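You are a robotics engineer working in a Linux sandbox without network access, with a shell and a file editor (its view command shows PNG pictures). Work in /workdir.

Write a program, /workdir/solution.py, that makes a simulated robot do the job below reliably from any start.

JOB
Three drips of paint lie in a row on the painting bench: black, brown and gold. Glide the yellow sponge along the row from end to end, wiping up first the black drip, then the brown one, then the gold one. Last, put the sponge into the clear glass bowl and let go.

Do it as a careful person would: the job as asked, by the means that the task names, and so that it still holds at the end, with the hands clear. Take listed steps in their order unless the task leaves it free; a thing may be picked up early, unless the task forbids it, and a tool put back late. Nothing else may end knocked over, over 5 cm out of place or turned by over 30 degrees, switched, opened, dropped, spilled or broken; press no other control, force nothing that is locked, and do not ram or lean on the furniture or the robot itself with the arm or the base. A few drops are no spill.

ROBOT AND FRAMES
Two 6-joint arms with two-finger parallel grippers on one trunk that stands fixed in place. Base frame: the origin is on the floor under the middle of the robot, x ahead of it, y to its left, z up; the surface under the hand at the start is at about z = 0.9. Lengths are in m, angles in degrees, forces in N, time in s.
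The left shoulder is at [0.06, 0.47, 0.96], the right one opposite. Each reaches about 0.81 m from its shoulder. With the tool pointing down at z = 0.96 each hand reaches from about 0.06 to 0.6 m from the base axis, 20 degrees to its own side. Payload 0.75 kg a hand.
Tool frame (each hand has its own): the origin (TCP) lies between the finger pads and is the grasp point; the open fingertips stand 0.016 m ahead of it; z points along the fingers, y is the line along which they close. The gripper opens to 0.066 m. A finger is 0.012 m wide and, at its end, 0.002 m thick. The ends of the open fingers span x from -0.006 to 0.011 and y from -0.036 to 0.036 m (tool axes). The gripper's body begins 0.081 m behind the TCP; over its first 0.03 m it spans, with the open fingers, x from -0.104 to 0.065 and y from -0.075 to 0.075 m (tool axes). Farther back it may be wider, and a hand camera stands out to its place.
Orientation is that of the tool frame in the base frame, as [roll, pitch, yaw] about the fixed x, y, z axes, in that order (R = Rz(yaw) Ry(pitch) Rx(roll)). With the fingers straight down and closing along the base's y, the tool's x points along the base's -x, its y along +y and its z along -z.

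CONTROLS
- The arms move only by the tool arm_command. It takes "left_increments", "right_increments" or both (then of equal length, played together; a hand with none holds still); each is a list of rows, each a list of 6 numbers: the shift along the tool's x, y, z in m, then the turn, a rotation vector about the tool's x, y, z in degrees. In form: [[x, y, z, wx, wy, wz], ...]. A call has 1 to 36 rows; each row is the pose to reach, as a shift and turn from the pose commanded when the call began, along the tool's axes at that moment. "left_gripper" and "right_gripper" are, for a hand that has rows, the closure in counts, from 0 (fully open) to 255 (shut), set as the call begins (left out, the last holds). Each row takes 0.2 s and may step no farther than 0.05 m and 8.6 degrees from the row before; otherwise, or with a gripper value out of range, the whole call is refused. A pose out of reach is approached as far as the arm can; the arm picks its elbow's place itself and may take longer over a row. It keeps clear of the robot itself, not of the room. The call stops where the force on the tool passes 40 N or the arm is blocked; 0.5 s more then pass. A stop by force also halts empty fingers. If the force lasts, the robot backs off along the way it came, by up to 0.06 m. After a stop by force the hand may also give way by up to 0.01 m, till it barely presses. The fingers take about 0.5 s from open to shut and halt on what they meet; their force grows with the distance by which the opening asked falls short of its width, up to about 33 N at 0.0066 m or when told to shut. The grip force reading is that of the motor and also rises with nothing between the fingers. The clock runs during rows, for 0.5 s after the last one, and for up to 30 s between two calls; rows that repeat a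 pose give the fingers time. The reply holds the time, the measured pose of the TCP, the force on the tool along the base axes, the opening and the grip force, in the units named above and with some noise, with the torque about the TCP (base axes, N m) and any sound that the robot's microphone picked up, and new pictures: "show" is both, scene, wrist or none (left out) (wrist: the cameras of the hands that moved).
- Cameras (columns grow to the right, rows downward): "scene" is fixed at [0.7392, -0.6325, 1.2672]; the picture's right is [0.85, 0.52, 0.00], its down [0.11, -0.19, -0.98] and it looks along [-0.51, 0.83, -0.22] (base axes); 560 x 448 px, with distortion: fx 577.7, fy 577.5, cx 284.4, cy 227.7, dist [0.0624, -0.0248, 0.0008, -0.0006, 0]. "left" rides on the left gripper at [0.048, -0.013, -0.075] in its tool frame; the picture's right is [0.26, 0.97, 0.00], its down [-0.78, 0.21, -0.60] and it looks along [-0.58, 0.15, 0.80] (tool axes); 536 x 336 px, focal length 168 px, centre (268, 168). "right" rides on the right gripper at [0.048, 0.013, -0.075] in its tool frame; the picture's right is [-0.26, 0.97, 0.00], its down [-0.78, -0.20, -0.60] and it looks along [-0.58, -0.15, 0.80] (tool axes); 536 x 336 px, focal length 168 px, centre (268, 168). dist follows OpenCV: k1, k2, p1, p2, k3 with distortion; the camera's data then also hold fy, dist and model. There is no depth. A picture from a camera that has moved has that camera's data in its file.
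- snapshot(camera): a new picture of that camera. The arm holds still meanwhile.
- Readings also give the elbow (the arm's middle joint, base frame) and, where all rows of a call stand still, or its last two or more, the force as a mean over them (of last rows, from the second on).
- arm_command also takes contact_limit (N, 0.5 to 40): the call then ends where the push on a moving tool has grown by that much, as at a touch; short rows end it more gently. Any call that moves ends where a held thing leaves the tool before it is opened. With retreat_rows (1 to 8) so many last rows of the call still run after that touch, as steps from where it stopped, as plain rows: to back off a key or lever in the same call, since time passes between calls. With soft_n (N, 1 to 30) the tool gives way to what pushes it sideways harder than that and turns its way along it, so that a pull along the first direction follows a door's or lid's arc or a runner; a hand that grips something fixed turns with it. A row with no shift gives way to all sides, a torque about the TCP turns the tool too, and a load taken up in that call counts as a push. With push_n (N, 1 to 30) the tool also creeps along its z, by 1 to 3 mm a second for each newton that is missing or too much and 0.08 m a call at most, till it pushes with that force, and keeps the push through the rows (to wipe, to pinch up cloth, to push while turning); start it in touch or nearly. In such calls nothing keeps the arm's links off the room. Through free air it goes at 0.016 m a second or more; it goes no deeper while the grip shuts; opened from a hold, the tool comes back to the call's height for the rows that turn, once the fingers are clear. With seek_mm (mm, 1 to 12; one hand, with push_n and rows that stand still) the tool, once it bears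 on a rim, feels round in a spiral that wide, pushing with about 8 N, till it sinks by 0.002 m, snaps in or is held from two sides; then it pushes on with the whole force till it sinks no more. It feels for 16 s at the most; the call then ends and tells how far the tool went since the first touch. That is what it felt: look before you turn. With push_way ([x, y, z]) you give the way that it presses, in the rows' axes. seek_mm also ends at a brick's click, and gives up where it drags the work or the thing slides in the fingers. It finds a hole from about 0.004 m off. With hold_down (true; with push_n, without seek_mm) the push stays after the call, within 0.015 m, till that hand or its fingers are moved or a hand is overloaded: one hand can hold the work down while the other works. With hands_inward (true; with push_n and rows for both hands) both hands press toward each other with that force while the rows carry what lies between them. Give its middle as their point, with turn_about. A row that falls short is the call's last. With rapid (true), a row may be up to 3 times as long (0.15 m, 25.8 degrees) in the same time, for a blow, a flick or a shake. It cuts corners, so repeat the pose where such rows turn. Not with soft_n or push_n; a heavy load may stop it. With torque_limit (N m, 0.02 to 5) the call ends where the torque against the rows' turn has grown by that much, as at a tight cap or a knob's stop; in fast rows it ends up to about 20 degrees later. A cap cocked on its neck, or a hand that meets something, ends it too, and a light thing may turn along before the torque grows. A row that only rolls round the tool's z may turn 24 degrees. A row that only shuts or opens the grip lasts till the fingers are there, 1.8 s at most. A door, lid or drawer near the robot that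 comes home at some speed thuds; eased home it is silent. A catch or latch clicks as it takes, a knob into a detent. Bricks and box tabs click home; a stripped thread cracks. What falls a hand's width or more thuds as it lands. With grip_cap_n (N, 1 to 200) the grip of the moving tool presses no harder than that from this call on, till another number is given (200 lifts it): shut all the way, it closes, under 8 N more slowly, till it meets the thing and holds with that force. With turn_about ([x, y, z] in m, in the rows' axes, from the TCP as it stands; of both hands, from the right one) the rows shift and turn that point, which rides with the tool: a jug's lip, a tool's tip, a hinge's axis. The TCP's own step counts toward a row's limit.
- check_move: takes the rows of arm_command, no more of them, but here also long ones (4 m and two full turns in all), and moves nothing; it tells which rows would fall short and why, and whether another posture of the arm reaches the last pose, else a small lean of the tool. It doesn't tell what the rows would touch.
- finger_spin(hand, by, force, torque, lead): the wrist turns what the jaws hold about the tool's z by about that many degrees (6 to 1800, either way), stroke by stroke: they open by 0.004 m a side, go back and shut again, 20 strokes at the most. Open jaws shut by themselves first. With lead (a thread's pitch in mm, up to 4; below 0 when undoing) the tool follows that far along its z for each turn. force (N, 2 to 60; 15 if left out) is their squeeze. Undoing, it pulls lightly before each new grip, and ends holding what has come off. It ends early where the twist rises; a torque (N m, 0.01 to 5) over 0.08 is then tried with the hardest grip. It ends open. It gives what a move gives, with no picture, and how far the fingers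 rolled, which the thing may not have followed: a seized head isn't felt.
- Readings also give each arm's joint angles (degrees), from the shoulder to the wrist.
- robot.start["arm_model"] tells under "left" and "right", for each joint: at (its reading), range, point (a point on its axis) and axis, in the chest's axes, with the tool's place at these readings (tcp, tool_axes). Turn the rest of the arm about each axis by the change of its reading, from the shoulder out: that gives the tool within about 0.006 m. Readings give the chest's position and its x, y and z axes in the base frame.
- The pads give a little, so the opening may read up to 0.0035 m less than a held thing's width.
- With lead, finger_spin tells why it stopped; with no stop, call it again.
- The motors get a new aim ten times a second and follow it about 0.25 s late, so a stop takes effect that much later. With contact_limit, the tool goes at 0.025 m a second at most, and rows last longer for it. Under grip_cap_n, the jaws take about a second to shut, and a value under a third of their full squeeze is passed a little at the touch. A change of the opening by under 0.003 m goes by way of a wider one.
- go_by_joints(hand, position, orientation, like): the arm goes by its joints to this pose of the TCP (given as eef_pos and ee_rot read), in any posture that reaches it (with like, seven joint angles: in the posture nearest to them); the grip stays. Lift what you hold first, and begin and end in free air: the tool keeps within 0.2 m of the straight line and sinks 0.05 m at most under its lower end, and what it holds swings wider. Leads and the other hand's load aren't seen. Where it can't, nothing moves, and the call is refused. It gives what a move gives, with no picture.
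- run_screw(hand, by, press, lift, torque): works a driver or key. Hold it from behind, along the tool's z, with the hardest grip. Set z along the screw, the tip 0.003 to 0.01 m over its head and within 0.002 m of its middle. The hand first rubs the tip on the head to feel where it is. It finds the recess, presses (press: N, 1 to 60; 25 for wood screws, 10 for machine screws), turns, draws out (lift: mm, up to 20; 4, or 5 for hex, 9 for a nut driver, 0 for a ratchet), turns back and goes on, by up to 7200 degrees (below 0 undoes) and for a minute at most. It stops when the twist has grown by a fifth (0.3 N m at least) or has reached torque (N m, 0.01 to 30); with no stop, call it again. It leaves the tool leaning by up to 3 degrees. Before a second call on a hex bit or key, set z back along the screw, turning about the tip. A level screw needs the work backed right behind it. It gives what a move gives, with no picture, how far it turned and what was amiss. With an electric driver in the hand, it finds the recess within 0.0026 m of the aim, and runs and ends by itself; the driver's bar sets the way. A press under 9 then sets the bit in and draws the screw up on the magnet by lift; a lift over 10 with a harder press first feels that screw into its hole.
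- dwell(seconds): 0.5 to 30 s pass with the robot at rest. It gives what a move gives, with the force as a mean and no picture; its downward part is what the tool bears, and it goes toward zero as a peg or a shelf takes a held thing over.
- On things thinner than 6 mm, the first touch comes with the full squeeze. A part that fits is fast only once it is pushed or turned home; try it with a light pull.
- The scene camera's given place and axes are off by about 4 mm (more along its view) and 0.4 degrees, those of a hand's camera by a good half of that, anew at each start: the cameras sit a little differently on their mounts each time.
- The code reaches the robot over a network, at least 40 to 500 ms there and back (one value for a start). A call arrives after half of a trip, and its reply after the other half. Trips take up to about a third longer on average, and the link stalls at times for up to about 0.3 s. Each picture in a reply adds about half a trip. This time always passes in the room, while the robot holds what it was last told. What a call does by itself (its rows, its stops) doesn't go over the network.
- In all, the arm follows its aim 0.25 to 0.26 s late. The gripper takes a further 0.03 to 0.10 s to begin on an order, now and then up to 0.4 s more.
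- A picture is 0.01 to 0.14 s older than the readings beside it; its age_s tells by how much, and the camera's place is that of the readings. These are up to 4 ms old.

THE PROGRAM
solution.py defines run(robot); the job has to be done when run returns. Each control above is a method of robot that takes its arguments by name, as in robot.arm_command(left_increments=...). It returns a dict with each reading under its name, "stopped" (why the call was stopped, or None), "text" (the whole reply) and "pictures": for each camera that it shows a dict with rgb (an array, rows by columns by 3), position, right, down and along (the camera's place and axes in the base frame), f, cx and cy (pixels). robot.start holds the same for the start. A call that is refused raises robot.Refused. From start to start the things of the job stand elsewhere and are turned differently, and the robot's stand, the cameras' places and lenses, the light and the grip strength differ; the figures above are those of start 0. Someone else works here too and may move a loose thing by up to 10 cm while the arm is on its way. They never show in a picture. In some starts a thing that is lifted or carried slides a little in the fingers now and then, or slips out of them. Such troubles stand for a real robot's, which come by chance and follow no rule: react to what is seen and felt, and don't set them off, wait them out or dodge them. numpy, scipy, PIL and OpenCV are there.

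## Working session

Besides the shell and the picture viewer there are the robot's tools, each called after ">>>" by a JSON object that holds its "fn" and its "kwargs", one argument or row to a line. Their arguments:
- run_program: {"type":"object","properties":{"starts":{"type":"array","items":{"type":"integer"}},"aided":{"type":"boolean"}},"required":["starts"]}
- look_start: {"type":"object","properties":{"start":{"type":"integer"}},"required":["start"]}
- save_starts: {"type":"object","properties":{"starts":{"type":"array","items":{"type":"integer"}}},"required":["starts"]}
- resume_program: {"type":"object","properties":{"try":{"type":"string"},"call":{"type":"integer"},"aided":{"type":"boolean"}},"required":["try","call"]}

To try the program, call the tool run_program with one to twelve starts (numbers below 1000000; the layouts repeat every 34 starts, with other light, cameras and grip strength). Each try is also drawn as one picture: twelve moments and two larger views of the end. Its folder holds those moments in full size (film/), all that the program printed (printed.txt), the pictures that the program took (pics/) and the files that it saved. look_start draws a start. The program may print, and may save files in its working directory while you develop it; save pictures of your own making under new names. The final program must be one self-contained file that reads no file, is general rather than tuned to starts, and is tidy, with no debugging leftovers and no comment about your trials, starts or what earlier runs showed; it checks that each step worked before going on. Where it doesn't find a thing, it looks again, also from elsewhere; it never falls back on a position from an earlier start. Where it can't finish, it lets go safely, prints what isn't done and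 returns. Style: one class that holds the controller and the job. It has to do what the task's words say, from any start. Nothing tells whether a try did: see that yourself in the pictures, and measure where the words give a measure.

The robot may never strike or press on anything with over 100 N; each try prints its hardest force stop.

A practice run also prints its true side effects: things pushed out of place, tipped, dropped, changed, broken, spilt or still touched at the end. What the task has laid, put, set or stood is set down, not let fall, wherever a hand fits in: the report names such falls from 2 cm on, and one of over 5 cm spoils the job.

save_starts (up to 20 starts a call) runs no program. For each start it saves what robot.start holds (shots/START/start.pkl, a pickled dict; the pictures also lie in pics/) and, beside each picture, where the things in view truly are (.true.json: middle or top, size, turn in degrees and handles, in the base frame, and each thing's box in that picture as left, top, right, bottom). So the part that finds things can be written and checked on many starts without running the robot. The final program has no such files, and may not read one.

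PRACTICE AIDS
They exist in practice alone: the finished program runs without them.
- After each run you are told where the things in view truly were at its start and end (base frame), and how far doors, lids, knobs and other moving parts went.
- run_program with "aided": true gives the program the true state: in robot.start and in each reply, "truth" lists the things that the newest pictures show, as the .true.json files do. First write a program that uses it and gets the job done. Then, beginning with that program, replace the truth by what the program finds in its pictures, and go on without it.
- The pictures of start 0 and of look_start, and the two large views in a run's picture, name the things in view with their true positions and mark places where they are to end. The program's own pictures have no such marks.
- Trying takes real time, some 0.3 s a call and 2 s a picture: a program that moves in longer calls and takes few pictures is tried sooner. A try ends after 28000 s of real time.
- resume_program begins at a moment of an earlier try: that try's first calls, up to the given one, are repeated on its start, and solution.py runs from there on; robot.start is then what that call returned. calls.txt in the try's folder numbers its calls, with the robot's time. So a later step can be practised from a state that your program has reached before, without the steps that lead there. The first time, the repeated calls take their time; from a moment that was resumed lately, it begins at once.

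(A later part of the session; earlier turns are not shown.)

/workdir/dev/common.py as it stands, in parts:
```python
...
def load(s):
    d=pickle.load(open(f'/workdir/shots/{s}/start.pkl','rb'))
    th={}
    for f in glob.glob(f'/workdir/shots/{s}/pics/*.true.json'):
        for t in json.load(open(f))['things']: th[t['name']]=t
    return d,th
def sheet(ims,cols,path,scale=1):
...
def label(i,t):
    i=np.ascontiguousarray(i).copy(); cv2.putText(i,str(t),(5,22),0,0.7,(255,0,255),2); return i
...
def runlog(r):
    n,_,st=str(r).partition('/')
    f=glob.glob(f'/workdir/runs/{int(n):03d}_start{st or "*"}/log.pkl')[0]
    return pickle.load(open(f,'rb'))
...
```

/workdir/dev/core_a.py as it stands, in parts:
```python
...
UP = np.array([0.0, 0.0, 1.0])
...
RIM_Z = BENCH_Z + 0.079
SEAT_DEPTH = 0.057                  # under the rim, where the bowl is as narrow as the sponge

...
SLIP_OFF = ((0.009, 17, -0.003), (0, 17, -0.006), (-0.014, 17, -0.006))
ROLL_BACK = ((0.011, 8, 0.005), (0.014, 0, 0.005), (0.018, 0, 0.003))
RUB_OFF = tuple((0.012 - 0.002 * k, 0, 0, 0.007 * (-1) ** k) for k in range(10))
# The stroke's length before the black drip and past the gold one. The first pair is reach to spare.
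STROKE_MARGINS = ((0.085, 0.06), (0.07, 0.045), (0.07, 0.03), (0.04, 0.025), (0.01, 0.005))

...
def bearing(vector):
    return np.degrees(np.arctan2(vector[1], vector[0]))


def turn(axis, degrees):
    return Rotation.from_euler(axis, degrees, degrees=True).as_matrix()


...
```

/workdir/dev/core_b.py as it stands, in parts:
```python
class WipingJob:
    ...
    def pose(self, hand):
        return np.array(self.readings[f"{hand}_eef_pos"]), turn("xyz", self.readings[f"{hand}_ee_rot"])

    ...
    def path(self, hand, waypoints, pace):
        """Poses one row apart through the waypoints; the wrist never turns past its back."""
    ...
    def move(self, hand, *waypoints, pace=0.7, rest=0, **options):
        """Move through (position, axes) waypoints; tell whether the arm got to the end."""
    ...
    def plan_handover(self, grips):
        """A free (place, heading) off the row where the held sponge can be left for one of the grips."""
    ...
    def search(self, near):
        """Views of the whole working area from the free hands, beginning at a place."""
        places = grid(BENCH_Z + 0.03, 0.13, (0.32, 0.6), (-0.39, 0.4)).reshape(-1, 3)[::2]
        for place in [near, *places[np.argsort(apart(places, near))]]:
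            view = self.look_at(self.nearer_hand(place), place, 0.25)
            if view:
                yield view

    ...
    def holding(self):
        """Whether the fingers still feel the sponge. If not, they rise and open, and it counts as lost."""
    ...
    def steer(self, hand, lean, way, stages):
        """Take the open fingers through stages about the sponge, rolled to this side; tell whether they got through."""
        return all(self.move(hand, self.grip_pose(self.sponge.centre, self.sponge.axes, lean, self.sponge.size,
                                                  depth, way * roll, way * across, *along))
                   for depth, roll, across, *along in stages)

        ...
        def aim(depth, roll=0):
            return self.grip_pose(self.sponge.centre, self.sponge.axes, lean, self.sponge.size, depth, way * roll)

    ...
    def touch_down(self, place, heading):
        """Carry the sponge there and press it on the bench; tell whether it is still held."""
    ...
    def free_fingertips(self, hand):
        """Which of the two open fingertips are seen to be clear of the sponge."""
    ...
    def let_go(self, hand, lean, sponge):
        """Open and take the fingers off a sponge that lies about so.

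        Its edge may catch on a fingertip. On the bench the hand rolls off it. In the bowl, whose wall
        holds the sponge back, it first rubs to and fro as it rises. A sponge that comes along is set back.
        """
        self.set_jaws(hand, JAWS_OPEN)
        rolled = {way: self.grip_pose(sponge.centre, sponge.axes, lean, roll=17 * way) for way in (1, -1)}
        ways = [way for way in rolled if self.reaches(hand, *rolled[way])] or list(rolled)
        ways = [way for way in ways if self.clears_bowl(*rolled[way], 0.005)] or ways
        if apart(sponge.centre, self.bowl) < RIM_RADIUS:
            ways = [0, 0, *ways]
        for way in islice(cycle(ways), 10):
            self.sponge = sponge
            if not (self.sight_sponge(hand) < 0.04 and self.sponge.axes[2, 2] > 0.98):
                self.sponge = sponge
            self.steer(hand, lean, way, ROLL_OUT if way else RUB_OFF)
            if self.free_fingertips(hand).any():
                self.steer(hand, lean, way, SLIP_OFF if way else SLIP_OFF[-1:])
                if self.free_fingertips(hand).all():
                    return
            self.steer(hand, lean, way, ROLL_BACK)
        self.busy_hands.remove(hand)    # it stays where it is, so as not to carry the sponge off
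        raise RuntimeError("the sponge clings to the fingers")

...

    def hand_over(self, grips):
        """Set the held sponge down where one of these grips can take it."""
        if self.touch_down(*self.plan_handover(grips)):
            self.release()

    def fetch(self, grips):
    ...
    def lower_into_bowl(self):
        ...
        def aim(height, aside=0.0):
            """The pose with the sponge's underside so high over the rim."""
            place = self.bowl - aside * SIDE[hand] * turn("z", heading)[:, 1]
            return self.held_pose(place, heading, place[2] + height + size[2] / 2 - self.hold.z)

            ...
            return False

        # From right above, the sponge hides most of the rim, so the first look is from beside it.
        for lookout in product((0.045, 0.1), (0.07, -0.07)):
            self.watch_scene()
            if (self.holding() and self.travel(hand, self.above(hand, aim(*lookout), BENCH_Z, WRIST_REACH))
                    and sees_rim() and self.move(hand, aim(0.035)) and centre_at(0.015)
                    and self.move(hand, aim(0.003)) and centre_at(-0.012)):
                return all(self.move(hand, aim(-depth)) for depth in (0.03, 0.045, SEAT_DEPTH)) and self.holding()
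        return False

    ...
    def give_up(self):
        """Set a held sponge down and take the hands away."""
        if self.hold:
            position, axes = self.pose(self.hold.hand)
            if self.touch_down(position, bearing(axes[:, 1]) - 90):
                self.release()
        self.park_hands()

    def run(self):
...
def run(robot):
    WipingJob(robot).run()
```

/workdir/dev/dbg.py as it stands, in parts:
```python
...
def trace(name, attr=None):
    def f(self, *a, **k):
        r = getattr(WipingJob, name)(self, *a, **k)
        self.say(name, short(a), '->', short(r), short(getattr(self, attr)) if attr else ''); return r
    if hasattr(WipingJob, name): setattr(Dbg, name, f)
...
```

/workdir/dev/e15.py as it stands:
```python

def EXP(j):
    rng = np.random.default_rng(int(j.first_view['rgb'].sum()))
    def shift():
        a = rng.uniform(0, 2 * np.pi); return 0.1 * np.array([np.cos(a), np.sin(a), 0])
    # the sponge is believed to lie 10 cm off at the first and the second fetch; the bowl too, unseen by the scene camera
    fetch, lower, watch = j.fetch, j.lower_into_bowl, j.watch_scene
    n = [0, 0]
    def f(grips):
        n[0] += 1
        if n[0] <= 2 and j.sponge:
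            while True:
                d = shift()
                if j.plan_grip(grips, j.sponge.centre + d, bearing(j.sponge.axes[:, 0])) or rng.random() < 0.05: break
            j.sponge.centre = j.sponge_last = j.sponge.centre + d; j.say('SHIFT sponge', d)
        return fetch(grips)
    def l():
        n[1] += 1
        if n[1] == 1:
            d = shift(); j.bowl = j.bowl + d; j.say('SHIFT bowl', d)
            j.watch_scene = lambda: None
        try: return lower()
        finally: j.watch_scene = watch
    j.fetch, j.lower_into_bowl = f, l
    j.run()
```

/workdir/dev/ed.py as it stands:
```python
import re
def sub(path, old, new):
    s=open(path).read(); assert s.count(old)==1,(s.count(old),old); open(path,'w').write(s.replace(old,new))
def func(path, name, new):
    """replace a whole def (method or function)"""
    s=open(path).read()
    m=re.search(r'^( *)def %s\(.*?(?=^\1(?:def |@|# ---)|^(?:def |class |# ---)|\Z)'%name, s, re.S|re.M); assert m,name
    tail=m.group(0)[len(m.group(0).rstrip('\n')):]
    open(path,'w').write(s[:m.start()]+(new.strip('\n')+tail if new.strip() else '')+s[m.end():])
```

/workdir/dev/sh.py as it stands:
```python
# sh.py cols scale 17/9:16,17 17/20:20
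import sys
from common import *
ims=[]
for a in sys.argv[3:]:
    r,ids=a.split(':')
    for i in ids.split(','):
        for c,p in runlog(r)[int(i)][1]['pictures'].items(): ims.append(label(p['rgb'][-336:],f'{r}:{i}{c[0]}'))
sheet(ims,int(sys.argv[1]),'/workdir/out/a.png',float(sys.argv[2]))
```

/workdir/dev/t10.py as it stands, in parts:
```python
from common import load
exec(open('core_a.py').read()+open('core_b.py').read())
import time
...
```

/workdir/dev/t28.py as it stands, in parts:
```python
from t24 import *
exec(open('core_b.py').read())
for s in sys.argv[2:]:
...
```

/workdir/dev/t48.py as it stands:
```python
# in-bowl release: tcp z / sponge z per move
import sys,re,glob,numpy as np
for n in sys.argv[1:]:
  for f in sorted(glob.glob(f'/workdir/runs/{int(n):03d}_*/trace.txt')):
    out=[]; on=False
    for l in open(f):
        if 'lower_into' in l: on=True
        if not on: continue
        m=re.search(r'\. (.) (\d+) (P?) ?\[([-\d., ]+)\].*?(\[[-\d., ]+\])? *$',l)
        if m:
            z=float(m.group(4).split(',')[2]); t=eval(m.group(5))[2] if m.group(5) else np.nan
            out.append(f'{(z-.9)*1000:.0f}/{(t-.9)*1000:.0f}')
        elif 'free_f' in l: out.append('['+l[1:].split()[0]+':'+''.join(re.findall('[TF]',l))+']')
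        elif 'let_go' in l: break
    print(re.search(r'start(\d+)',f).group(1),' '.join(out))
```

```bash
cd /workdir/dev; ./tr 31 41 50 76 | cut -c1-130; python3 - <<'E'
import re,subprocess
ids=[l[1:].split()[0] for l in open('/workdir/runs/031_start41/trace.txt') if re.search('free_f|sight_sponge',l) and 50<int(l[1:].split()[0])<78]
subprocess.run(['python3','sh.py','3','0.8','31/41:'+','.join(ids)])
E
```

```text
50 . l 1 [0.4234,-0.1404,0.9331] [-176.0,54.2,117.8] F [-4.8,3.8,-5.2] 0.0504 4.5 [0.416,-0.161,0.918]
51 . l 1 [0.4236,-0.1409,0.935] [-176.3,54.3,117.5] F [2.3,-4.0,-4.3] 0.0659 0.1 [0.417,-0.16,0.916]
53 SS 0.007 
54 . l 2 [0.4245,-0.1376,0.9393] [-171.6,50.1,117.4] F [-18.4,22.1,-0.7] 0.0659 0.1 [0.418,-0.159,0.916]
55 . l 2 [0.4278,-0.1369,0.9355] [179.7,49.7,110.9] F [11.4,-14.7,-1.7] 0.0659 0.1 [0.422,-0.159,0.916]
56 . l 2 [0.426,-0.1377,0.937] [169.5,48.9,102.7] F [18.2,-27.1,-2.5] 0.0659 0.1 [0.422,-0.159,0.92]
57 . l 1 [0.424,-0.138,0.9473] [162.0,48.8,97.3] F [16.5,-27.5,-2.4] 0.0659 0.1 [0.421,-0.158,0.93]
58 free_fingertips (left) -> [False False] 
59 . l 2 [0.4257,-0.1371,0.9562] [174.3,50.6,106.0] F [-17.1,24.4,-3.0] 0.0659 0.1 [0.422,-0.156,0.935]
59 miss [-1. 0. 14.]
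60 . l 2 [0.4305,-0.1373,0.9403] [-172.1,50.6,116.8] F [-12.2,15.1,1.9] 0.0659 0.0 [0.424,-0.152,0.92]
61 . l 1 [0.4282,-0.1361,0.9273] [-171.2,49.9,118.0] F [0.1,1.4,4.6] 0.0659 0.0 [0.438,-0.147,0.934]
62 SS 0.033 
63 . l 3 [0.4364,-0.1277,0.9544] [-169.4,46.6,135.6] F [-0.6,2.6,-9.1] 0.0659 0.1 [0.433,-0.151,0.932]
63 miss [-1. -1. -14.]
64 . l 2 [0.436,-0.1287,0.9719] [-161.0,47.3,141.8] F [16.2,-25.3,0.0] 0.0659 0.0 [0.433,-0.151,0.932]
65 . l 2 [0.4398,-0.1251,0.9747] [-152.3,45.5,148.3] F [19.8,-27.7,1.8] 0.0659 0.0 [0.433,-0.151,0.932]
66 . l 1 [0.4403,-0.1245,0.9783] [-145.9,43.3,152.9] F [14.0,-21.4,-1.1] 0.0659 0.1 [0.433,-0.151,0.932]
67 free_fingertips (left) -> [True True] 
68 . l 1 [0.4472,-0.119,0.9798] [-145.5,42.8,153.4] F [-4.8,4.0,-7.7] 0.0659 0.2 [0.433,-0.151,0.932]
69 . l 1 [0.451,-0.1171,0.9861] [-146.1,43.6,152.4] F [-2.5,1.9,-9.1] 0.0659 0.0 [0.433,-0.151,0.932]
70 . l 1 [0.4521,-0.1172,1.0023] [-145.5,43.1,153.5] F [-0.5,2.0,-8.1] 0.0659 0.1 [0.433,-0.151,0.932]
71 free_fingertips (left) -> [True True] 
71 let_go (left,50,{[0.427 -0.151 0.917] [0. 0. -64.6]}) -> None 
72 . l 2 [0.4384,-0.0968,1.0563] [-145.3,43.4,153.9] F [17.7,-21.0,3.0] 0.0659 0.0 [0.433,-0.151,0.932]
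73 . l 18 [0.2787,0.4756,1.1456] [-177.4,1.1,179.4] F [-0.1,-0.3,-10.3] 0.0659 0.1 [0.433,-0.151,0.932]
73 miss [-1. 6. 6.]
74 . l 1 [0.2808,0.4724,1.1411] [179.9,-0.1,-179.4] F [1.2,0.9,7.7] 0.0659 0.1 [0.433,-0.151,0.932]
75 watch_scene () -> view [0.485 -0.323 0.979]
75 row_is_clean () -> True 
75 SHIFT sponge [-0.1 -0.002 0. ]
76 . r 20 [0.3258,-0.1826,1.0573] [-161.5,-1.3,-69.2] F [-8.1,-10.7,-5.1] 0.0657 0.0 [0.433,-0.151,0.932]
```

View /workdir/out/a.png

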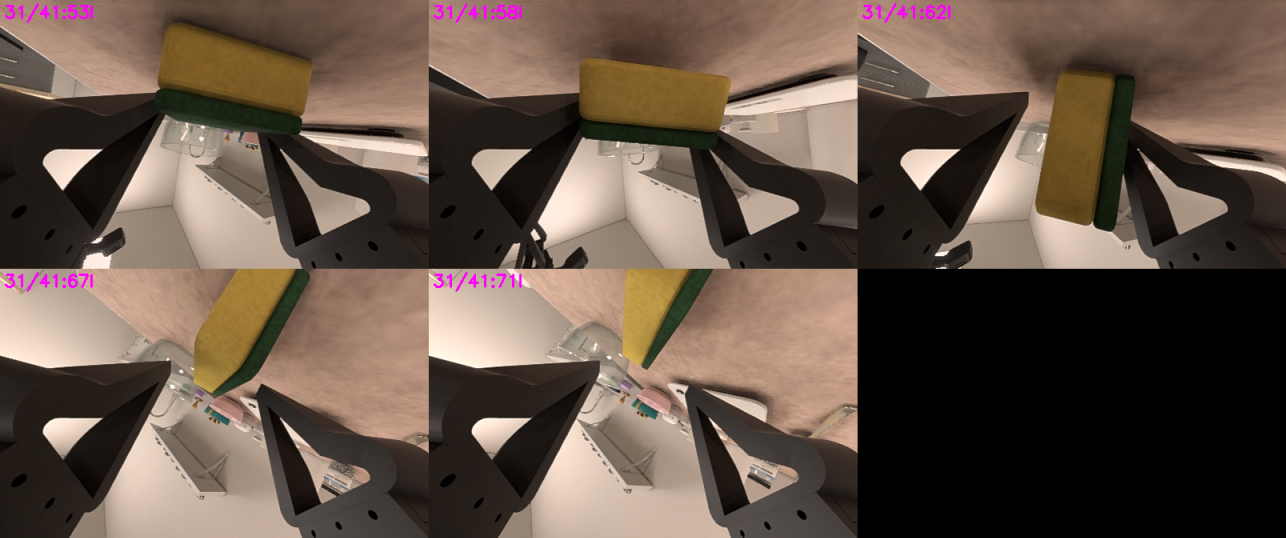

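```bash
cd /workdir/dev; cat e14.py; cat > /tmp/e.py <<'E'
import sys; sys.path.insert(0,'.')
from ed import *
A,B='core_a.py','core_b.py'
sub(A,'SEAT_DEPTH = 0.057                  # under the rim, where the bowl is as narrow as the sponge',
      "SEAT_DEPTH = 0.041                  # of the sponge's middle under the rim, when it rests on the bowl's wall")
sub(A,'''for k in range(10))
# The stroke''','''for k in range(10))
SIDESTEP = ((-0.007, 0, -0.008), (-0.016, 0, -0.008))
# The stroke''')
sub(B,'''            if self.free_fingertips(hand).any():
                self.steer(hand, lean, way, SLIP_OFF if way else SLIP_OFF[-1:])
''','''            free = self.free_fingertips(hand)
            if free.any():
                self.steer(hand, lean, way or free @ [-1, 1], SLIP_OFF if way else SIDESTEP)
''')
sub(B,'''                return all(self.move(hand, aim(-depth)) for depth in (0.03, 0.045, SEAT_DEPTH)) and self.holding()
''','''                depths = np.linspace(0.03, SEAT_DEPTH + size[2] / 2, 3)
                return all(self.move(hand, aim(-depth)) for depth in depths) and self.holding()
''')
E
python3 /tmp/e.py
```

```text
def EXP(j):
    j.survey()
    grip=j.plan_grip([(h,l) for l in LEANS for h in SIDE], j.sponge.centre, bearing(j.sponge.axes[:,0])); h=grip[0]
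    j.set_jaws=lambda *a: None; j.holding=lambda: True
    j.pick(*grip); P=j.pose(h)
    def w(o): return f"{o[h+'_width']*1000:.0f}/{o[h+'_grip_force']:.0f}{'S' if o.get('stopped') else ''}"
    def raw(rows, opening=None, **k):
        k[h+'_increments']=rows
        if opening is not None: k[h+'_gripper']=int(round(255*(1-opening/66)))
        return w(j.call('arm_command',**k))
    Z=[[0]*6]
    for op,cap in ((47.4,200),(36,5),(30,7),(0,5)):
        out=[raw(Z,op,grip_cap_n=cap)]+['|']
        out+=[w(j.call('dwell',seconds=0.5)) for _ in range(5)]+['|']
        for _ in range(3):
            for d in ([0,0,.02],[.02,0,.02],[0,0,.02],[0,0,0.001]):
                j.play(h,j.path(h,j.lead(h,j.path(h,[(P[0]+d,P[1])],0.15)),1)); out.append(w(j.readings))
        j.settle(h,P,0.002)
        print(op,cap,' '.join(out),j.truth('sponge')[2],raw(Z*4,66),w(j.call('dwell',seconds=1)))
```

```bash
cd /workdir/dev; cat > e16.py <<'E'

_run = run
def run(robot):
    global REPLAY
    for f, n in RESUMES:
        L = pickle.load(open(f'/workdir/runs/{f}/log.pkl', 'rb'))
        if np.linalg.norm(np.array(L[n][1].get('pose', {'right': [L[n][1].get('right_eef_pos')]})['right'][0]) - robot.start['right_eef_pos']) < 0.004: REPLAY = (f, n)
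    print(REPLAY)
    _run(robot)
E
(cat core_a.py core_b.py dbg.py e15.py e16.py; echo "RESUMES=[('031_start36',122),('031_start40',168),('031_start45',129),('031_start46',120)]") > ../solution.py; grep -E '^ *(122|123)\b' ../runs/031_start36/calls.txt | cut -c1-100
```

```text
122 176.5 s arm_command
123 177.0 s snapshot
```

>>> {"fn": "resume_program", "kwargs": {
  "try": "031_start36",
  "call": 122,
  "aided": true
}}

```text
start 36: the program ran to its end; ended at 214 s after 28 calls; force stops 0; side effects: none; picture: runs/032_start36/film.png
truly, at the start (base frame, m): sponge middle [0.49, 0.38, 0.916]; glass test bowl middle [0.43, -0.193, 0.94], turned 24.0 degrees; blue mould plunger middle [0.64, 0.155, 0.932], turned -90.0 degrees; shower steamer middle [0.68, -0.475, 0.921], turned -90.0 degrees
truly, at the end (base frame, m): sponge middle [0.425, -0.194, 0.938]; glass test bowl middle [0.429, -0.194, 0.94], turned 26.0 degrees
truly, parts that move: kitchen scale tare button slides from 0 (shut) to 2 (open) mm: -0 at the start, -0 to -0 on the way, -0 at the end; dial turns from 0 (shut) to 355 (open) degrees: 0 at the start, 0 to 0 on the way, 0 at the end
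('031_start36', 122)
```

>>> {"fn": "resume_program", "kwargs": {
  "try": "031_start40",
  "call": 168,
  "aided": true
}}

```text
start 40: the program ran to its end; ended at 259 s after 76 calls; force stops 0; side effects: none; picture: runs/033_start40/film.png
truly, at the start (base frame, m): sponge middle [0.351, 0.188, 0.916]; glass test bowl middle [0.402, -0.381, 0.94], turned 150.0 degrees; kitchen scale tare button middle [0.564, -0.275, 0.919], slid to -0.0 (shut 0.0, open 0.002); mint green paintbrush middle [0.587, 0.555, 0.904], turned -12.0 degrees; kitchen scale middle [0.65, -0.22, 0.909], turned -90.0 degrees; teaspoon middle [0.605, -0.085, 0.907], turned -6.0 degrees
truly, at the end (base frame, m): sponge middle [0.393, -0.385, 0.939]; glass test bowl middle [0.396, -0.382, 0.94], turned 147.0 degrees; mint green paintbrush middle [0.587, 0.555, 0.904], turned -12.0 degrees; kitchen scale tare button middle [0.564, -0.275, 0.919], slid to -0.0 (shut 0.0, open 0.002); shower steamer middle [0.63, -0.575, 0.921], turned -90.0 degrees; pink weighing bowl middle [0.65, -0.405, 0.926], turned -90.0 degrees
truly, parts that move: kitchen scale tare button slides from 0 (shut) to 2 (open) mm: -0 at the start, -0 to -0 on the way, -0 at the end; dial turns from 0 (shut) to 355 (open) degrees: 0 at the start, 0 to 0 on the way, 0 at the end
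('031_start40', 168)
```

>>> {"fn": "resume_program", "kwargs": {
  "try": "031_start45",
  "call": 129,
  "aided": true
}}

```text
start 45: the program ran to its end; ended at 171 s after 28 calls; force stops 0; side effects: none; picture: runs/034_start45/film.png
truly, at the start (base frame, m): sponge middle [0.361, 0.352, 0.916]; glass test bowl middle [0.36, -0.165, 0.94], turned -126.0 degrees; blue mould plunger middle [0.59, 0.205, 0.932], turned -90.0 degrees; shower steamer middle [0.63, -0.5, 0.921], turned -90.0 degrees; shower steamer middle [0.63, -0.425, 0.921], turned -90.0 degrees; blue mould sleeve middle [0.65, 0.31, 0.937], turned -90.0 degrees; teaspoon middle [0.605, 0.065, 0.907], turned -6.0 degrees
truly, at the end (base frame, m): sponge middle [0.36, -0.165, 0.936]; glass test bowl middle [0.359, -0.164, 0.94], turned -130.0 degrees; shower steamer middle [0.63, -0.5, 0.921], turned -90.0 degrees; shower steamer middle [0.63, -0.425, 0.921], turned -90.0 degrees
truly, parts that move: kitchen scale tare button slides from 0 (shut) to 2 (open) mm: -0 at the start, -0 to -0 on the way, -0 at the end
('031_start45', 129)
```

>>> {"fn": "resume_program", "kwargs": {
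  "try": "031_start46",
  "call": 120,
  "aided": true
}}

```text
start 46: the program ran to its end; ended at 178 s after 28 calls; force stops 0; side effects: none; picture: runs/035_start46/film.png
truly, at the start (base frame, m): sponge middle [0.478, 0.314, 0.916]; glass test bowl middle [0.322, -0.305, 0.94], turned -6.0 degrees; kitchen scale tare button middle [0.564, -0.225, 0.919], slid to -0.0 (shut 0.0, open 0.002); blue mould plunger middle [0.59, 0.105, 0.932], turned -90.0 degrees
truly, at the end (base frame, m): sponge middle [0.319, -0.307, 0.937]; glass test bowl middle [0.321, -0.306, 0.94], turned -5.0 degrees; mint green paintbrush middle [0.587, 0.605, 0.904], turned -12.0 degrees; shower steamer middle [0.63, -0.525, 0.921], turned -90.0 degrees; shower steamer middle [0.63, -0.6, 0.921], turned -90.0 degrees; kitchen scale tare button middle [0.564, -0.225, 0.919], slid to -0.0 (shut 0.0, open 0.002); pink weighing bowl middle [0.65, -0.355, 0.926], turned -90.0 degrees
truly, parts that move: kitchen scale tare button slides from 0 (shut) to 2 (open) mm: -0 at the start, -0 to -0 on the way, -0 at the end; dial turns from 0 (shut) to 355 (open) degrees: 0 at the start, 0 to 0 on the way, 0 at the end
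('031_start46', 120)
```

```bash
cd /workdir/dev; python3 t48.py 32 33 34 35 | sed 's/^\([0-9]*\) [^[]*/\1 /'
```

```text
36 [123:TF] 89/55 95/63 [126:FF] 67/39 61/36 58/36 64/37 58/36 73/39 63/35 77/38 66/37 82/38 71/38 85/38 75/38 [141:TF] 88/38 90/38 [144:TT]
40 [169:TF] 83/50 91/57 [172:TF] 65/35 61/35 57/34 61/36 64/38 70/43 68/40 74/46 71/43 78/49 76/47 82/53 79/50 [187:FF] 68/40 61/35 57/33 62/35 68/38 70/41 76/46 [196:FF] 73/45 57/37 55/37 64/43 70/49 71/52 74/55 [205:FF] 66/47 62/42 60/39 63/37 65/39 70/42 67/40 74/47 71/43 78/51 76/48 82/54 80/52 [220:FF] 67/40 62/35 57/34 63/37 64/36 69/40 68/38 74/39 70/39 78/39 76/39 82/39 80/39 [235:FT] 85/39 92/39 [238:TT]
45 [130:FT] 85/52 91/59 [133:FF] 66/36 61/35 57/33 62/35 62/36 70/36 66/36 75/36 70/36 79/36 74/36 82/36 79/36 [148:TT] 85/36 92/36 [151:TT]
46 [121:TF] 84/51 92/57 [124:TF] 68/36 62/35 60/35 64/36 64/36 69/37 69/37 74/37 73/37 77/37 77/37 81/37 81/37 [139:TT] 84/37 91/37 [142:TT]
```

```bash
cd /workdir/dev; sed -i 's/^SIDESTEP = .*/SIDESTEP = ((-0.006, 0, 0.008), (-0.016, 0, 0.010))/' core_a.py
(cat core_a.py core_b.py dbg.py e15.py e16.py; echo "RESUMES=[('031_start36',122),('031_start40',168),('031_start45',129),('031_start46',120)]") > ../solution.py; grep lower_into ../runs/031_start{36,40,45,46}/trace.txt
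```

```text
../runs/031_start36/trace.txt:[107 159.2] lower_into_bowl () -> True 
../runs/031_start40/trace.txt:[153 180.2] lower_into_bowl () -> True 
../runs/031_start45/trace.txt:[114 130.3] lower_into_bowl () -> True 
../runs/031_start46/trace.txt:[105 131.1] lower_into_bowl () -> True 
```

>>> {"fn": "resume_program", "kwargs": {
  "try": "031_start46",
  "call": 120,
  "aided": true
}}

```text
start 46: the program ran to its end; ended at 162 s after 10 calls; force stops 0; side effects: none; picture: runs/036_start46/film.png
truly, at the start (base frame, m): sponge middle [0.478, 0.314, 0.916]; glass test bowl middle [0.322, -0.305, 0.94], turned -6.0 degrees; kitchen scale tare button middle [0.564, -0.225, 0.919], slid to -0.0 (shut 0.0, open 0.002); blue mould plunger middle [0.59, 0.105, 0.932], turned -90.0 degrees
truly, at the end (base frame, m): sponge middle [0.319, -0.305, 0.94]; glass test bowl middle [0.322, -0.305, 0.94], turned -6.0 degrees; mint green paintbrush middle [0.587, 0.605, 0.904], turned -12.0 degrees; shower steamer middle [0.63, -0.525, 0.921], turned -90.0 degrees; shower steamer middle [0.63, -0.6, 0.921], turned -90.0 degrees; kitchen scale tare button middle [0.564, -0.225, 0.919], slid to -0.0 (shut 0.0, open 0.002); pink weighing bowl middle [0.65, -0.355, 0.926], turned -90.0 degrees
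truly, parts that move: kitchen scale tare button slides from 0 (shut) to 2 (open) mm: -0 at the start, -0 to -0 on the way, -0 at the end; dial turns from 0 (shut) to 355 (open) degrees: 0 at the start, 0 to 0 on the way, 0 at the end
('031_start46', 120)
```

>>> {"fn": "resume_program", "kwargs": {
  "try": "031_start45",
  "call": 129,
  "aided": true
}}

```text
start 45: the program ran to its end; ended at 171 s after 28 calls; force stops 0; side effects: none; picture: runs/037_start45/film.png
truly, at the start (base frame, m): sponge middle [0.361, 0.352, 0.916]; glass test bowl middle [0.36, -0.165, 0.94], turned -126.0 degrees; blue mould plunger middle [0.59, 0.205, 0.932], turned -90.0 degrees; shower steamer middle [0.63, -0.5, 0.921], turned -90.0 degrees; shower steamer middle [0.63, -0.425, 0.921], turned -90.0 degrees; blue mould sleeve middle [0.65, 0.31, 0.937], turned -90.0 degrees; teaspoon middle [0.605, 0.065, 0.907], turned -6.0 degrees
truly, at the end (base frame, m): sponge middle [0.36, -0.165, 0.94]; glass test bowl middle [0.36, -0.166, 0.94], turned -131.0 degrees; shower steamer middle [0.63, -0.5, 0.921], turned -90.0 degrees; shower steamer middle [0.63, -0.425, 0.921], turned -90.0 degrees
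truly, parts that move: kitchen scale tare button slides from 0 (shut) to 2 (open) mm: -0 at the start, -0 to -0 on the way, -0 at the end
('031_start45', 129)
```

>>> {"fn": "resume_program", "kwargs": {
  "try": "031_start40",
  "call": 168,
  "aided": true
}}

```text
start 40: the program ran to its end; ended at 209 s after 10 calls; force stops 0; side effects: none; picture: runs/038_start40/film.png
truly, at the start (base frame, m): sponge middle [0.351, 0.188, 0.916]; glass test bowl middle [0.402, -0.381, 0.94], turned 150.0 degrees; kitchen scale tare button middle [0.564, -0.275, 0.919], slid to -0.0 (shut 0.0, open 0.002); mint green paintbrush middle [0.587, 0.555, 0.904], turned -12.0 degrees; kitchen scale middle [0.65, -0.22, 0.909], turned -90.0 degrees; teaspoon middle [0.605, -0.085, 0.907], turned -6.0 degrees
truly, at the end (base frame, m): sponge middle [0.402, -0.38, 0.941]; glass test bowl middle [0.402, -0.381, 0.94], turned 150.0 degrees; mint green paintbrush middle [0.587, 0.555, 0.904], turned -12.0 degrees; kitchen scale tare button middle [0.564, -0.275, 0.919], slid to -0.0 (shut 0.0, open 0.002); shower steamer middle [0.63, -0.575, 0.921], turned -90.0 degrees; pink weighing bowl middle [0.65, -0.405, 0.926], turned -90.0 degrees
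truly, parts that move: kitchen scale tare button slides from 0 (shut) to 2 (open) mm: -0 at the start, -0 to -0 on the way, -0 at the end; dial turns from 0 (shut) to 355 (open) degrees: 0 at the start, 0 to 0 on the way, 0 at the end
('031_start40', 168)
```

```bash
cd /workdir/dev; python3 t48.py 36 37 38 | sed 's/^\([0-9]*\) [^[]*/\1 /'
```

```text
46 [121:TF] 85/43 93/40 [124:TT]
45 [130:FT] 84/41 92/51 [133:FT] 66/38 60/36 58/35 57/38 54/37 64/37 61/37 67/38 65/38 73/38 68/37 76/40 72/39 [148:TF] 76/39 85/40 [151:TT]
40 [169:TF] 83/41 92/41 [172:TT]
```

```bash
cd /workdir/dev; cat > /tmp/e.py <<'E'
import sys; sys.path.insert(0,'.')
from ed import *
A,B='core_a.py','core_b.py'
sub(A,"SEAT_DEPTH = 0.041                  # of the sponge's middle under the rim, when it rests on the bowl's wall",
      "SEAT_DEPTH = 0.045                  # of the sponge's middle under the rim, when the bowl's wall holds it")
sub(B,'''            ways = [0, 0, *ways]
''','''            ways = [0, 0, 0, 0, *ways]
''')
func(B,'release','''
    def release(self, *rises):
        """Let go of the held sponge, after these small rises to take the pressure off it."""
        hold, self.hold = self.hold, None
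        position, axes = self.pose(hold.hand)
        level = turn("z", bearing((axes @ hold.axes.T)[:, 0]))
        centre = self.sponge_last = position - level @ hold.offset
        for rise in rises:
            self.move(hold.hand, (position + rise * UP, axes))
        self.let_go(hold.hand, hold.lean, Record(centre=centre, axes=level, size=hold.size))

    def set_down(self, place, heading):
        if self.touch_down(place, heading):
            self.release(0.004, 0.008)
''')
func(B,'hand_over','''
    def hand_over(self, grips):
        """Set the held sponge down where one of these grips can take it."""
        self.set_down(*self.plan_handover(grips))
''')
sub(B,'''            if self.touch_down(position, bearing(axes[:, 1]) - 90):
                self.release()
''','''            self.set_down(position, bearing(axes[:, 1]) - 90)
''')
E
python3 /tmp/e.py; cat core_a.py core_b.py dbg.py > ../solution.py; python3 -m pyflakes ../solution.py 2>&1 | head -5
```

```text
python3.13: No module named pyflakes
```

>>> {"fn": "run_program", "kwargs": {
  "starts": [42,44,47,48,49,50,51,52,53,55,58,59],
  "aided": true
}}

```text
start 42: the program ran to its end; ended at 151 s after 114 calls; force stops 0; side effects: none; picture: runs/039_start42/film.png
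truly, at the start (base frame, m): sponge middle [0.37, 0.371, 0.916]; glass test bowl middle [0.368, -0.232, 0.94], turned -100.0 degrees; blue mould plunger middle [0.59, 0.205, 0.932], turned -90.0 degrees; shower steamer middle [0.63, -0.5, 0.921], turned -90.0 degrees; shower steamer middle [0.63, -0.425, 0.921], turned -90.0 degrees
truly, at the end (base frame, m): sponge middle [0.368, -0.232, 0.94]; glass test bowl middle [0.368, -0.232, 0.94], turned -100.0 degrees; shower steamer middle [0.63, -0.5, 0.921], turned -90.0 degrees; shower steamer middle [0.63, -0.425, 0.921], turned -90.0 degrees
truly, parts that move: kitchen scale tare button slides from 0 (shut) to 2 (open) mm: -0 at the start, -0 to -0 on the way, -0 at the end; dial turns from 0 (shut) to 355 (open) degrees: 0 at the start, 0 to 0 on the way, 0 at the end

start 44: the program ran to its end; ended at 188 s after 164 calls; force stops 0; side effects: none; picture: runs/039_start44/film.png
truly, at the start (base frame, m): sponge middle [0.375, 0.096, 0.916]; glass test bowl middle [0.487, -0.303, 0.94], turned -101.0 degrees; blue mould plunger middle [0.64, 0.105, 0.932], turned -90.0 degrees; kitchen scale tare button middle [0.614, -0.225, 0.919], slid to -0.0 (shut 0.0, open 0.002)
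truly, at the end (base frame, m): sponge middle [0.486, -0.305, 0.939]; glass test bowl middle [0.486, -0.304, 0.94], turned -106.0 degrees; mint green paintbrush middle [0.637, 0.605, 0.904], turned -12.0 degrees
truly, parts that move: kitchen scale tare button slides from 0 (shut) to 2 (open) mm: -0 at the start, -0 to -0 on the way, -0 at the end; turntable plate turns from 0 (shut) to 360 (open) degrees: 0 at the start, 0 to 0 on the way, 0 at the end; dial turns from 0 (shut) to 355 (open) degrees: 0 at the start, 0 to 0 on the way, 0 at the end

start 47: the program ran to its end; ended at 157 s after 123 calls; force stops 0; side effects: none; picture: runs/039_start47/film.png
truly, at the start (base frame, m): sponge middle [0.373, 0.339, 0.916]; glass test bowl middle [0.313, -0.235, 0.94], turned 97.0 degrees; shower steamer middle [0.63, -0.475, 0.921], turned -90.0 degrees; shower steamer middle [0.63, -0.55, 0.921], turned -90.0 degrees; blue mould plunger middle [0.59, 0.155, 0.932], turned -90.0 degrees
truly, at the end (base frame, m): sponge middle [0.313, -0.234, 0.94]; glass test bowl middle [0.313, -0.235, 0.94], turned 96.0 degrees; shower steamer middle [0.63, -0.475, 0.921], turned -90.0 degrees; shower steamer middle [0.63, -0.55, 0.921], turned -90.0 degrees
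truly, parts that move: kitchen scale tare button slides from 0 (shut) to 2 (open) mm: -0 at the start, -0 to -0 on the way, -0 at the end; dial turns from 0 (shut) to 355 (open) degrees: 0 at the start, 0 to 0 on the way, 0 at the end

start 48: the program ran to its end; ended at 146 s after 113 calls; force stops 0; side effects: none; picture: runs/039_start48/film.png
truly, at the start (base frame, m): sponge middle [0.321, 0.199, 0.916]; glass test bowl middle [0.388, -0.218, 0.94], turned 15.0 degrees; blue mould plunger middle [0.59, 0.155, 0.932], turned -90.0 degrees; shower steamer middle [0.63, -0.475, 0.921], turned -90.0 degrees; shower steamer middle [0.63, -0.55, 0.921], turned -90.0 degrees
truly, at the end (base frame, m): sponge middle [0.388, -0.218, 0.939]; glass test bowl middle [0.388, -0.218, 0.94], turned 15.0 degrees; shower steamer middle [0.63, -0.475, 0.921], turned -90.0 degrees; shower steamer middle [0.63, -0.55, 0.921], turned -90.0 degrees; mint green paintbrush middle [0.587, 0.655, 0.904], turned -12.0 degrees
truly, parts that move: kitchen scale tare button slides from 0 (shut) to 2 (open) mm: -0 at the start, -0 to -0 on the way, -0 at the end; dial turns from 0 (shut) to 355 (open) degrees: 0 at the start, 0 to 0 on the way, 0 at the end

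start 49: the program ran to its end; ended at 158 s after 151 calls; force stops 0; side effects: none; picture: runs/039_start49/film.png
truly, at the start (base frame, m): sponge middle [0.372, 0.213, 0.916]; glass test bowl middle [0.435, -0.377, 0.94], turned -111.0 degrees; kitchen scale tare button middle [0.614, -0.275, 0.919], slid to -0.0 (shut 0.0, open 0.002); mint green paintbrush middle [0.637, 0.555, 0.904], turned -12.0 degrees
truly, at the end (base frame, m): sponge middle [0.435, -0.377, 0.94]; glass test bowl middle [0.435, -0.377, 0.94], turned -111.0 degrees; mint green paintbrush middle [0.637, 0.555, 0.904], turned -12.0 degrees; kitchen scale tare button middle [0.614, -0.275, 0.919], slid to -0.0 (shut 0.0, open 0.002)
truly, parts that move: kitchen scale tare button slides from 0 (shut) to 2 (open) mm: -0 at the start, -0 to -0 on the way, -0 at the end; dial turns from 0 (shut) to 355 (open) degrees: 0 at the start, 0 to 0 on the way, 0 at the end

start 50: the program ran to its end; ended at 139 s after 132 calls; force stops 0; side effects: none; picture: runs/039_start50/film.png
truly, at the start (base frame, m): sponge middle [0.481, 0.275, 0.916]; glass test bowl middle [0.426, -0.284, 0.94], turned -93.0 degrees; kitchen scale tare button middle [0.614, -0.175, 0.919], slid to -0.0 (shut 0.0, open 0.002); blue mould plunger middle [0.64, 0.155, 0.932], turned -90.0 degrees
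truly, at the end (base frame, m): sponge middle [0.426, -0.285, 0.94]; glass test bowl middle [0.426, -0.284, 0.94], turned -93.0 degrees
truly, parts that move: kitchen scale tare button slides from 0 (shut) to 2 (open) mm: -0 at the start, -0 to -0 on the way, -0 at the end; dial turns from 0 (shut) to 355 (open) degrees: 0 at the start, 0 to 0 on the way, 0 at the end

start 51: the program ran to its end; ended at 133 s after 114 calls; force stops 0; side effects: none; picture: runs/039_start51/film.png
truly, at the start (base frame, m): sponge middle [0.454, 0.348, 0.916]; glass test bowl middle [0.412, -0.284, 0.94], turned 170.0 degrees; kitchen scale tare button middle [0.614, -0.175, 0.919], slid to -0.0 (shut 0.0, open 0.002)
truly, at the end (base frame, m): sponge middle [0.412, -0.284, 0.939]; glass test bowl middle [0.412, -0.284, 0.94], turned 171.0 degrees
truly, parts that move: kitchen scale tare button slides from 0 (shut) to 2 (open) mm: -0 at the start, -0 to -0 on the way, -0 at the end; turntable plate turns from 0 (shut) to 360 (open) degrees: 0 at the start, 0 to 0 on the way, 0 at the end; dial turns from 0 (shut) to 355 (open) degrees: 0 at the start, 0 to 0 on the way, 0 at the end

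start 52: the program ran to its end; ended at 305 s after 276 calls; force stops 0; side effects: test bowl is still touched; sponge is still touched; picture: runs/039_start52/film.png
truly, at the start (base frame, m): sponge middle [0.345, 0.217, 0.916]; glass test bowl middle [0.361, -0.349, 0.94], turned 76.0 degrees; mint green paintbrush middle [0.587, 0.505, 0.904], turned -12.0 degrees; kitchen scale tare button middle [0.564, -0.325, 0.919], slid to -0.0 (shut 0.0, open 0.002)
truly, at the end (base frame, m): sponge middle [0.361, -0.348, 0.938]; glass test bowl middle [0.363, -0.347, 0.94], turned 71.0 degrees; kitchen scale tare button middle [0.564, -0.325, 0.919], slid to -0.0 (shut 0.0, open 0.002); kitchen scale middle [0.65, -0.27, 0.909], turned -90.0 degrees; pink weighing bowl middle [0.65, -0.455, 0.926], turned -90.0 degrees; teaspoon middle [0.605, -0.135, 0.907], turned -6.0 degrees; mint green paintbrush middle [0.587, 0.505, 0.904], turned -12.0 degrees; shower steamer middle [0.63, -0.625, 0.921], turned -90.0 degrees; dial middle [0.765, -0.45, 0.948], turned to 0.0 degrees (shut 0.0, open 355.0); blue mould plunger middle [0.59, 0.005, 0.932], turned -90.0 degrees; shower steamer middle [0.63, -0.7, 0.921], turned -90.0 degrees
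truly, parts that move: kitchen scale tare button slides from 0 (shut) to 2 (open) mm: -0 at the start, -0 to -0 on the way, -0 at the end; turntable plate turns from 0 (shut) to 360 (open) degrees: 0 at the start, 0 to 0 on the way, 0 at the end; dial turns from 0 (shut) to 355 (open) degrees: 0 at the start, 0 to 0 on the way, 0 at the end
Not done: putting the sponge into the bowl (the sponge clings to the fingers).

start 53: the program ran to its end; ended at 208 s after 157 calls; force stops 0; side effects: none; picture: runs/039_start53/film.png
truly, at the start (base frame, m): sponge middle [0.372, 0.267, 0.916]; glass test bowl middle [0.481, -0.347, 0.94], turned 96.0 degrees; blue mould plunger middle [0.64, 0.105, 0.932], turned -90.0 degrees; kitchen scale tare button middle [0.614, -0.225, 0.919], slid to -0.0 (shut 0.0, open 0.002)
truly, at the end (base frame, m): sponge middle [0.485, -0.347, 0.936]; glass test bowl middle [0.486, -0.347, 0.94], turned 100.0 degrees
truly, parts that move: kitchen scale tare button slides from 0 (shut) to 2 (open) mm: -0 at the start, -0 to -0 on the way, -0 at the end; dial turns from 0 (shut) to 355 (open) degrees: 0 at the start, 0 to 0 on the way, 0 at the end

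start 55: the program ran to its end; ended at 117 s after 111 calls; force stops 0; side effects: none; picture: runs/039_start55/film.png
truly, at the start (base frame, m): sponge middle [0.29, 0.205, 0.916]; glass test bowl middle [0.387, -0.269, 0.94], turned 26.0 degrees; kitchen scale tare button middle [0.564, -0.225, 0.919], slid to -0.0 (shut 0.0, open 0.002); blue mould plunger middle [0.59, 0.105, 0.932], turned -90.0 degrees
truly, at the end (base frame, m): sponge middle [0.389, -0.271, 0.94]; glass test bowl middle [0.388, -0.27, 0.94], turned 25.0 degrees; shower steamer middle [0.63, -0.525, 0.921], turned -90.0 degrees; shower steamer middle [0.63, -0.6, 0.921], turned -90.0 degrees; kitchen scale tare button middle [0.564, -0.225, 0.919], slid to -0.0 (shut 0.0, open 0.002); pink weighing bowl middle [0.65, -0.355, 0.926], turned -90.0 degrees
truly, parts that move: kitchen scale tare button slides from 0 (shut) to 2 (open) mm: -0 at the start, -0 to -0 on the way, -0 at the end; dial turns from 0 (shut) to 355 (open) degrees: 0 at the start, 0 to 0 on the way, 0 at the end

start 58: the program ran to its end; ended at 168 s after 156 calls; force stops 0; side effects: none; picture: runs/039_start58/film.png
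truly, at the start (base frame, m): sponge middle [0.381, 0.256, 0.916]; glass test bowl middle [0.422, -0.335, 0.94], turned -152.0 degrees; kitchen scale tare button middle [0.564, -0.275, 0.919], slid to -0.0 (shut 0.0, open 0.002); mint green paintbrush middle [0.587, 0.555, 0.904], turned -12.0 degrees; teaspoon middle [0.605, -0.085, 0.907], turned -6.0 degrees; kitchen scale middle [0.65, -0.22, 0.909], turned -90.0 degrees; blue mould plunger middle [0.59, 0.055, 0.932], turned -90.0 degrees
truly, at the end (base frame, m): sponge middle [0.421, -0.335, 0.936]; glass test bowl middle [0.422, -0.335, 0.94], turned -150.0 degrees; mint green paintbrush middle [0.587, 0.555, 0.904], turned -12.0 degrees; kitchen scale tare button middle [0.564, -0.275, 0.919], slid to -0.0 (shut 0.0, open 0.002); shower steamer middle [0.63, -0.575, 0.921], turned -90.0 degrees; pink weighing bowl middle [0.65, -0.405, 0.926], turned -90.0 degrees
truly, parts that move: kitchen scale tare button slides from 0 (shut) to 2 (open) mm: -0 at the start, -0 to -0 on the way, -0 at the end; turntable plate turns from 0 (shut) to 360 (open) degrees: 0 at the start, 0 to 0 on the way, 0 at the end; dial turns from 0 (shut) to 355 (open) degrees: 0 at the start, 0 to 0 on the way, 0 at the end

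start 59: the program ran to its end; ended at 159 s after 133 calls; force stops 0; side effects: none; picture: runs/039_start59/film.png
truly, at the start (base frame, m): sponge middle [0.483, 0.3, 0.916]; glass test bowl middle [0.302, -0.182, 0.94], turned -87.0 degrees; blue mould plunger middle [0.59, 0.205, 0.932], turned -90.0 degrees; shower steamer middle [0.63, -0.5, 0.921], turned -90.0 degrees; shower steamer middle [0.63, -0.425, 0.921], turned -90.0 degrees; blue mould sleeve middle [0.65, 0.31, 0.937], turned -90.0 degrees
truly, at the end (base frame, m): sponge middle [0.302, -0.188, 0.936]; glass test bowl middle [0.304, -0.19, 0.94], turned -88.0 degrees; shower steamer middle [0.63, -0.5, 0.921], turned -90.0 degrees; shower steamer middle [0.63, -0.425, 0.921], turned -90.0 degrees; mint green paintbrush middle [0.587, 0.705, 0.904], turned -12.0 degrees; blue mould sleeve middle [0.65, 0.31, 0.937], turned -90.0 degrees
truly, parts that move: turntable plate turns from 0 (shut) to 360 (open) degrees: 0 at the start, 0 to 0 on the way, 0 at the end; kitchen scale tare button slides from 0 (shut) to 2 (open) mm: -0 at the start, -0 to -0 on the way, -0 at the end; dial turns from 0 (shut) to 355 (open) degrees: 0 at the start, 0 to 0 on the way, 0 at the end
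```

```bash
cd /workdir/dev; python3 t41.py 39; python3 t48.py 39; cat ../runs/039_*/printed.txt
```

```text
42: l30_G-9_12C r0B12oI
44:a12 l50X l50^G-6_012C r0B012oI
47: l35_G-18_012C r0B22oI
48: l50^G-10_12C r0B12oI
49: l0_12 r50_G-2_12C r0B22oI
50: l45_G-8_0012C r0B12oI
51: l35_G-8_12C r0B22oI
52: l0_12 r50_G-19^12C r0B01100000000
53: l50^G4_00012C r0B1112oI
55: l50^G-0_12C r0B12oI
58:oo l50_G1_12oC r0B11012oI
59: l20_G-10_12C r0B1112oI
42 51/39 61/39 58/39 70/39 63/39 74/39 67/40 77/40 72/40 81/40 75/40 [105:TF] 82/40 89/40 [108:TT]
44 52/40 58/40 64/42 71/47 64/40 73/49 69/44 79/54 72/48 82/57 75/51 [140:FF] 67/42 60/38 57/36 58/38 56/38 66/39 61/39 70/40 63/37 75/42 67/39 79/43 72/37 [155:FT] 77/39 89/39 [158:TT]
47 51/40 60/43 62/44 69/44 65/39 73/40 71/40 76/40 74/40 81/40 78/40 [114:TT] 83/40 91/40 [117:TT]
48 50/39 53/39 66/39 69/39 62/38 73/39 68/38 77/39 71/39 80/39 75/39 [104:TF] 83/39 88/39 [107:TT]
49 52/40 63/40 64/40 68/40 67/40 73/40 71/40 76/40 76/40 81/40 80/40 [142:TT] 82/40 90/40 [145:TT]
50 53/41 65/42 61/40 72/40 65/40 76/40 69/40 80/40 73/40 84/40 76/40 [123:FT] 82/40 94/40 [126:TT]
51 54/40 63/40 59/40 73/40 63/39 75/39 68/38 79/39 71/38 83/39 75/39 [105:TT] 83/39 91/39 [108:TT]
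52 50/39 60/42 62/42 64/43 65/44 68/47 70/48 72/49 74/42 76/41 77/44 [147:FF] 63/35 57/35 54/34 55/34 58/35 62/36 64/36 67/37 66/36 70/36 71/36 73/36 74/36 [162:TF] 77/36 85/36 [165:TF] 60/30 54/29 50/27 48/33 48/33 51/35 51/35 56/39 57/40 60/44 61/44 64/46 64/47 [180:FF] 51/36 45/34 43/34 53/40 59/46 63/49 62/48 66/53 66/53 69/56 71/58 74/61 74/61 [195:FF] 60/47 55/42 51/39 55/42 62/48 66/51 67/54 [204:FF] 62/48 56/43 51/39 55/42 61/48 66/54 68/58 [213:FF] 61/49 56/44 52/40 55/43 59/46 62/49 64/51 64/51 67/53 70/57 70/57 73/59 76/63 [228:FF] 59/46 53/41 51/39 58/45 59/46 62/49 62/49 65/52 67/54 71/58 71/58 74/61 76/62 [243:FF] 59/46 54/41 51/39 55/43 60/47 61/48 62/49 66/53 66/53 70/57 71/58 74/61 76/63 [258:FF] 60/46 54/41 51/39 56/44 58/45 62/49 64/51 66/53 68/55 69/56 72/59 74/61 74/60 [273:FF] 60/46 55/42 50/39
53 50/39 58/39 65/40 69/39 64/38 74/43 69/40 77/46 72/42 83/46 77/41 [130:FT] 82/43 90/47 [133:FT] 65/35 58/35 55/35 63/37 62/36 69/36 63/37 75/37 68/36 77/36 72/36 81/36 75/36 [148:FT] 86/36 90/36 [151:TT]
55 49/39 60/47 60/45 68/41 64/40 72/40 67/40 78/40 70/40 80/40 76/40 [102:FT] 80/41 91/40 [105:TT]
58 52/39 56/39 64/39 69/39 64/38 74/44 68/40 78/41 71/41 83/41 76/41 [114:FT] 83/41 86/43 [117:FT] 66/35 58/34 58/33 60/34 57/37 68/37 62/35 70/41 64/36 76/39 70/37 79/37 74/37 [132:FF] 64/37 56/37 54/37 60/37 56/37 67/37 61/37 72/41 66/36 75/37 69/36 80/36 74/36 [147:TF] 78/36 87/36 [150:TT]
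59 48/38 57/38 62/38 67/38 63/37 69/41 68/39 73/42 72/40 77/41 75/39 [106:FT] 79/40 84/43 [109:FT] 67/33 56/30 52/30 53/35 52/34 58/35 56/35 64/36 60/36 67/36 64/36 71/36 70/36 [124:TF] 71/36 78/36 [127:TT]
Not done: putting the sponge into the bowl (the sponge clings to the fingers).
```

```bash
cd /workdir/dev; grep -E 'sight_sponge' ../runs/039_start52/trace.txt | cut -c1-8 | tr '\n' ' '; cat > sh2.py <<'E'
import sys
from common import *
ims=[]
for a in sys.argv[3:]:
    r,ids=a.split(':')
    for i in ids.split(','):
        for c,p in runlog(r)[int(i)][1]['pictures'].items(): ims.append(label(p['rgb'][20:230,160:380],f'{i}'))
sheet(ims,int(sys.argv[1]),'/workdir/out/a.png',float(sys.argv[2]))
E
python3 sh2.py 4 1.5 39/52:136,147,151,162,165,169,180,195
```

```text
[5 9.6]  [8 12.1] [15 18.8 [31 40.5 [46 60.2 [49 62.9 [56 69.7 [89 118. [105 137 [108 139 [115 146 [136 171 [151 185 [169 202 [184 216 [199 230 [208 239 [217 248 [232 262 [247 276 [262 290 
```

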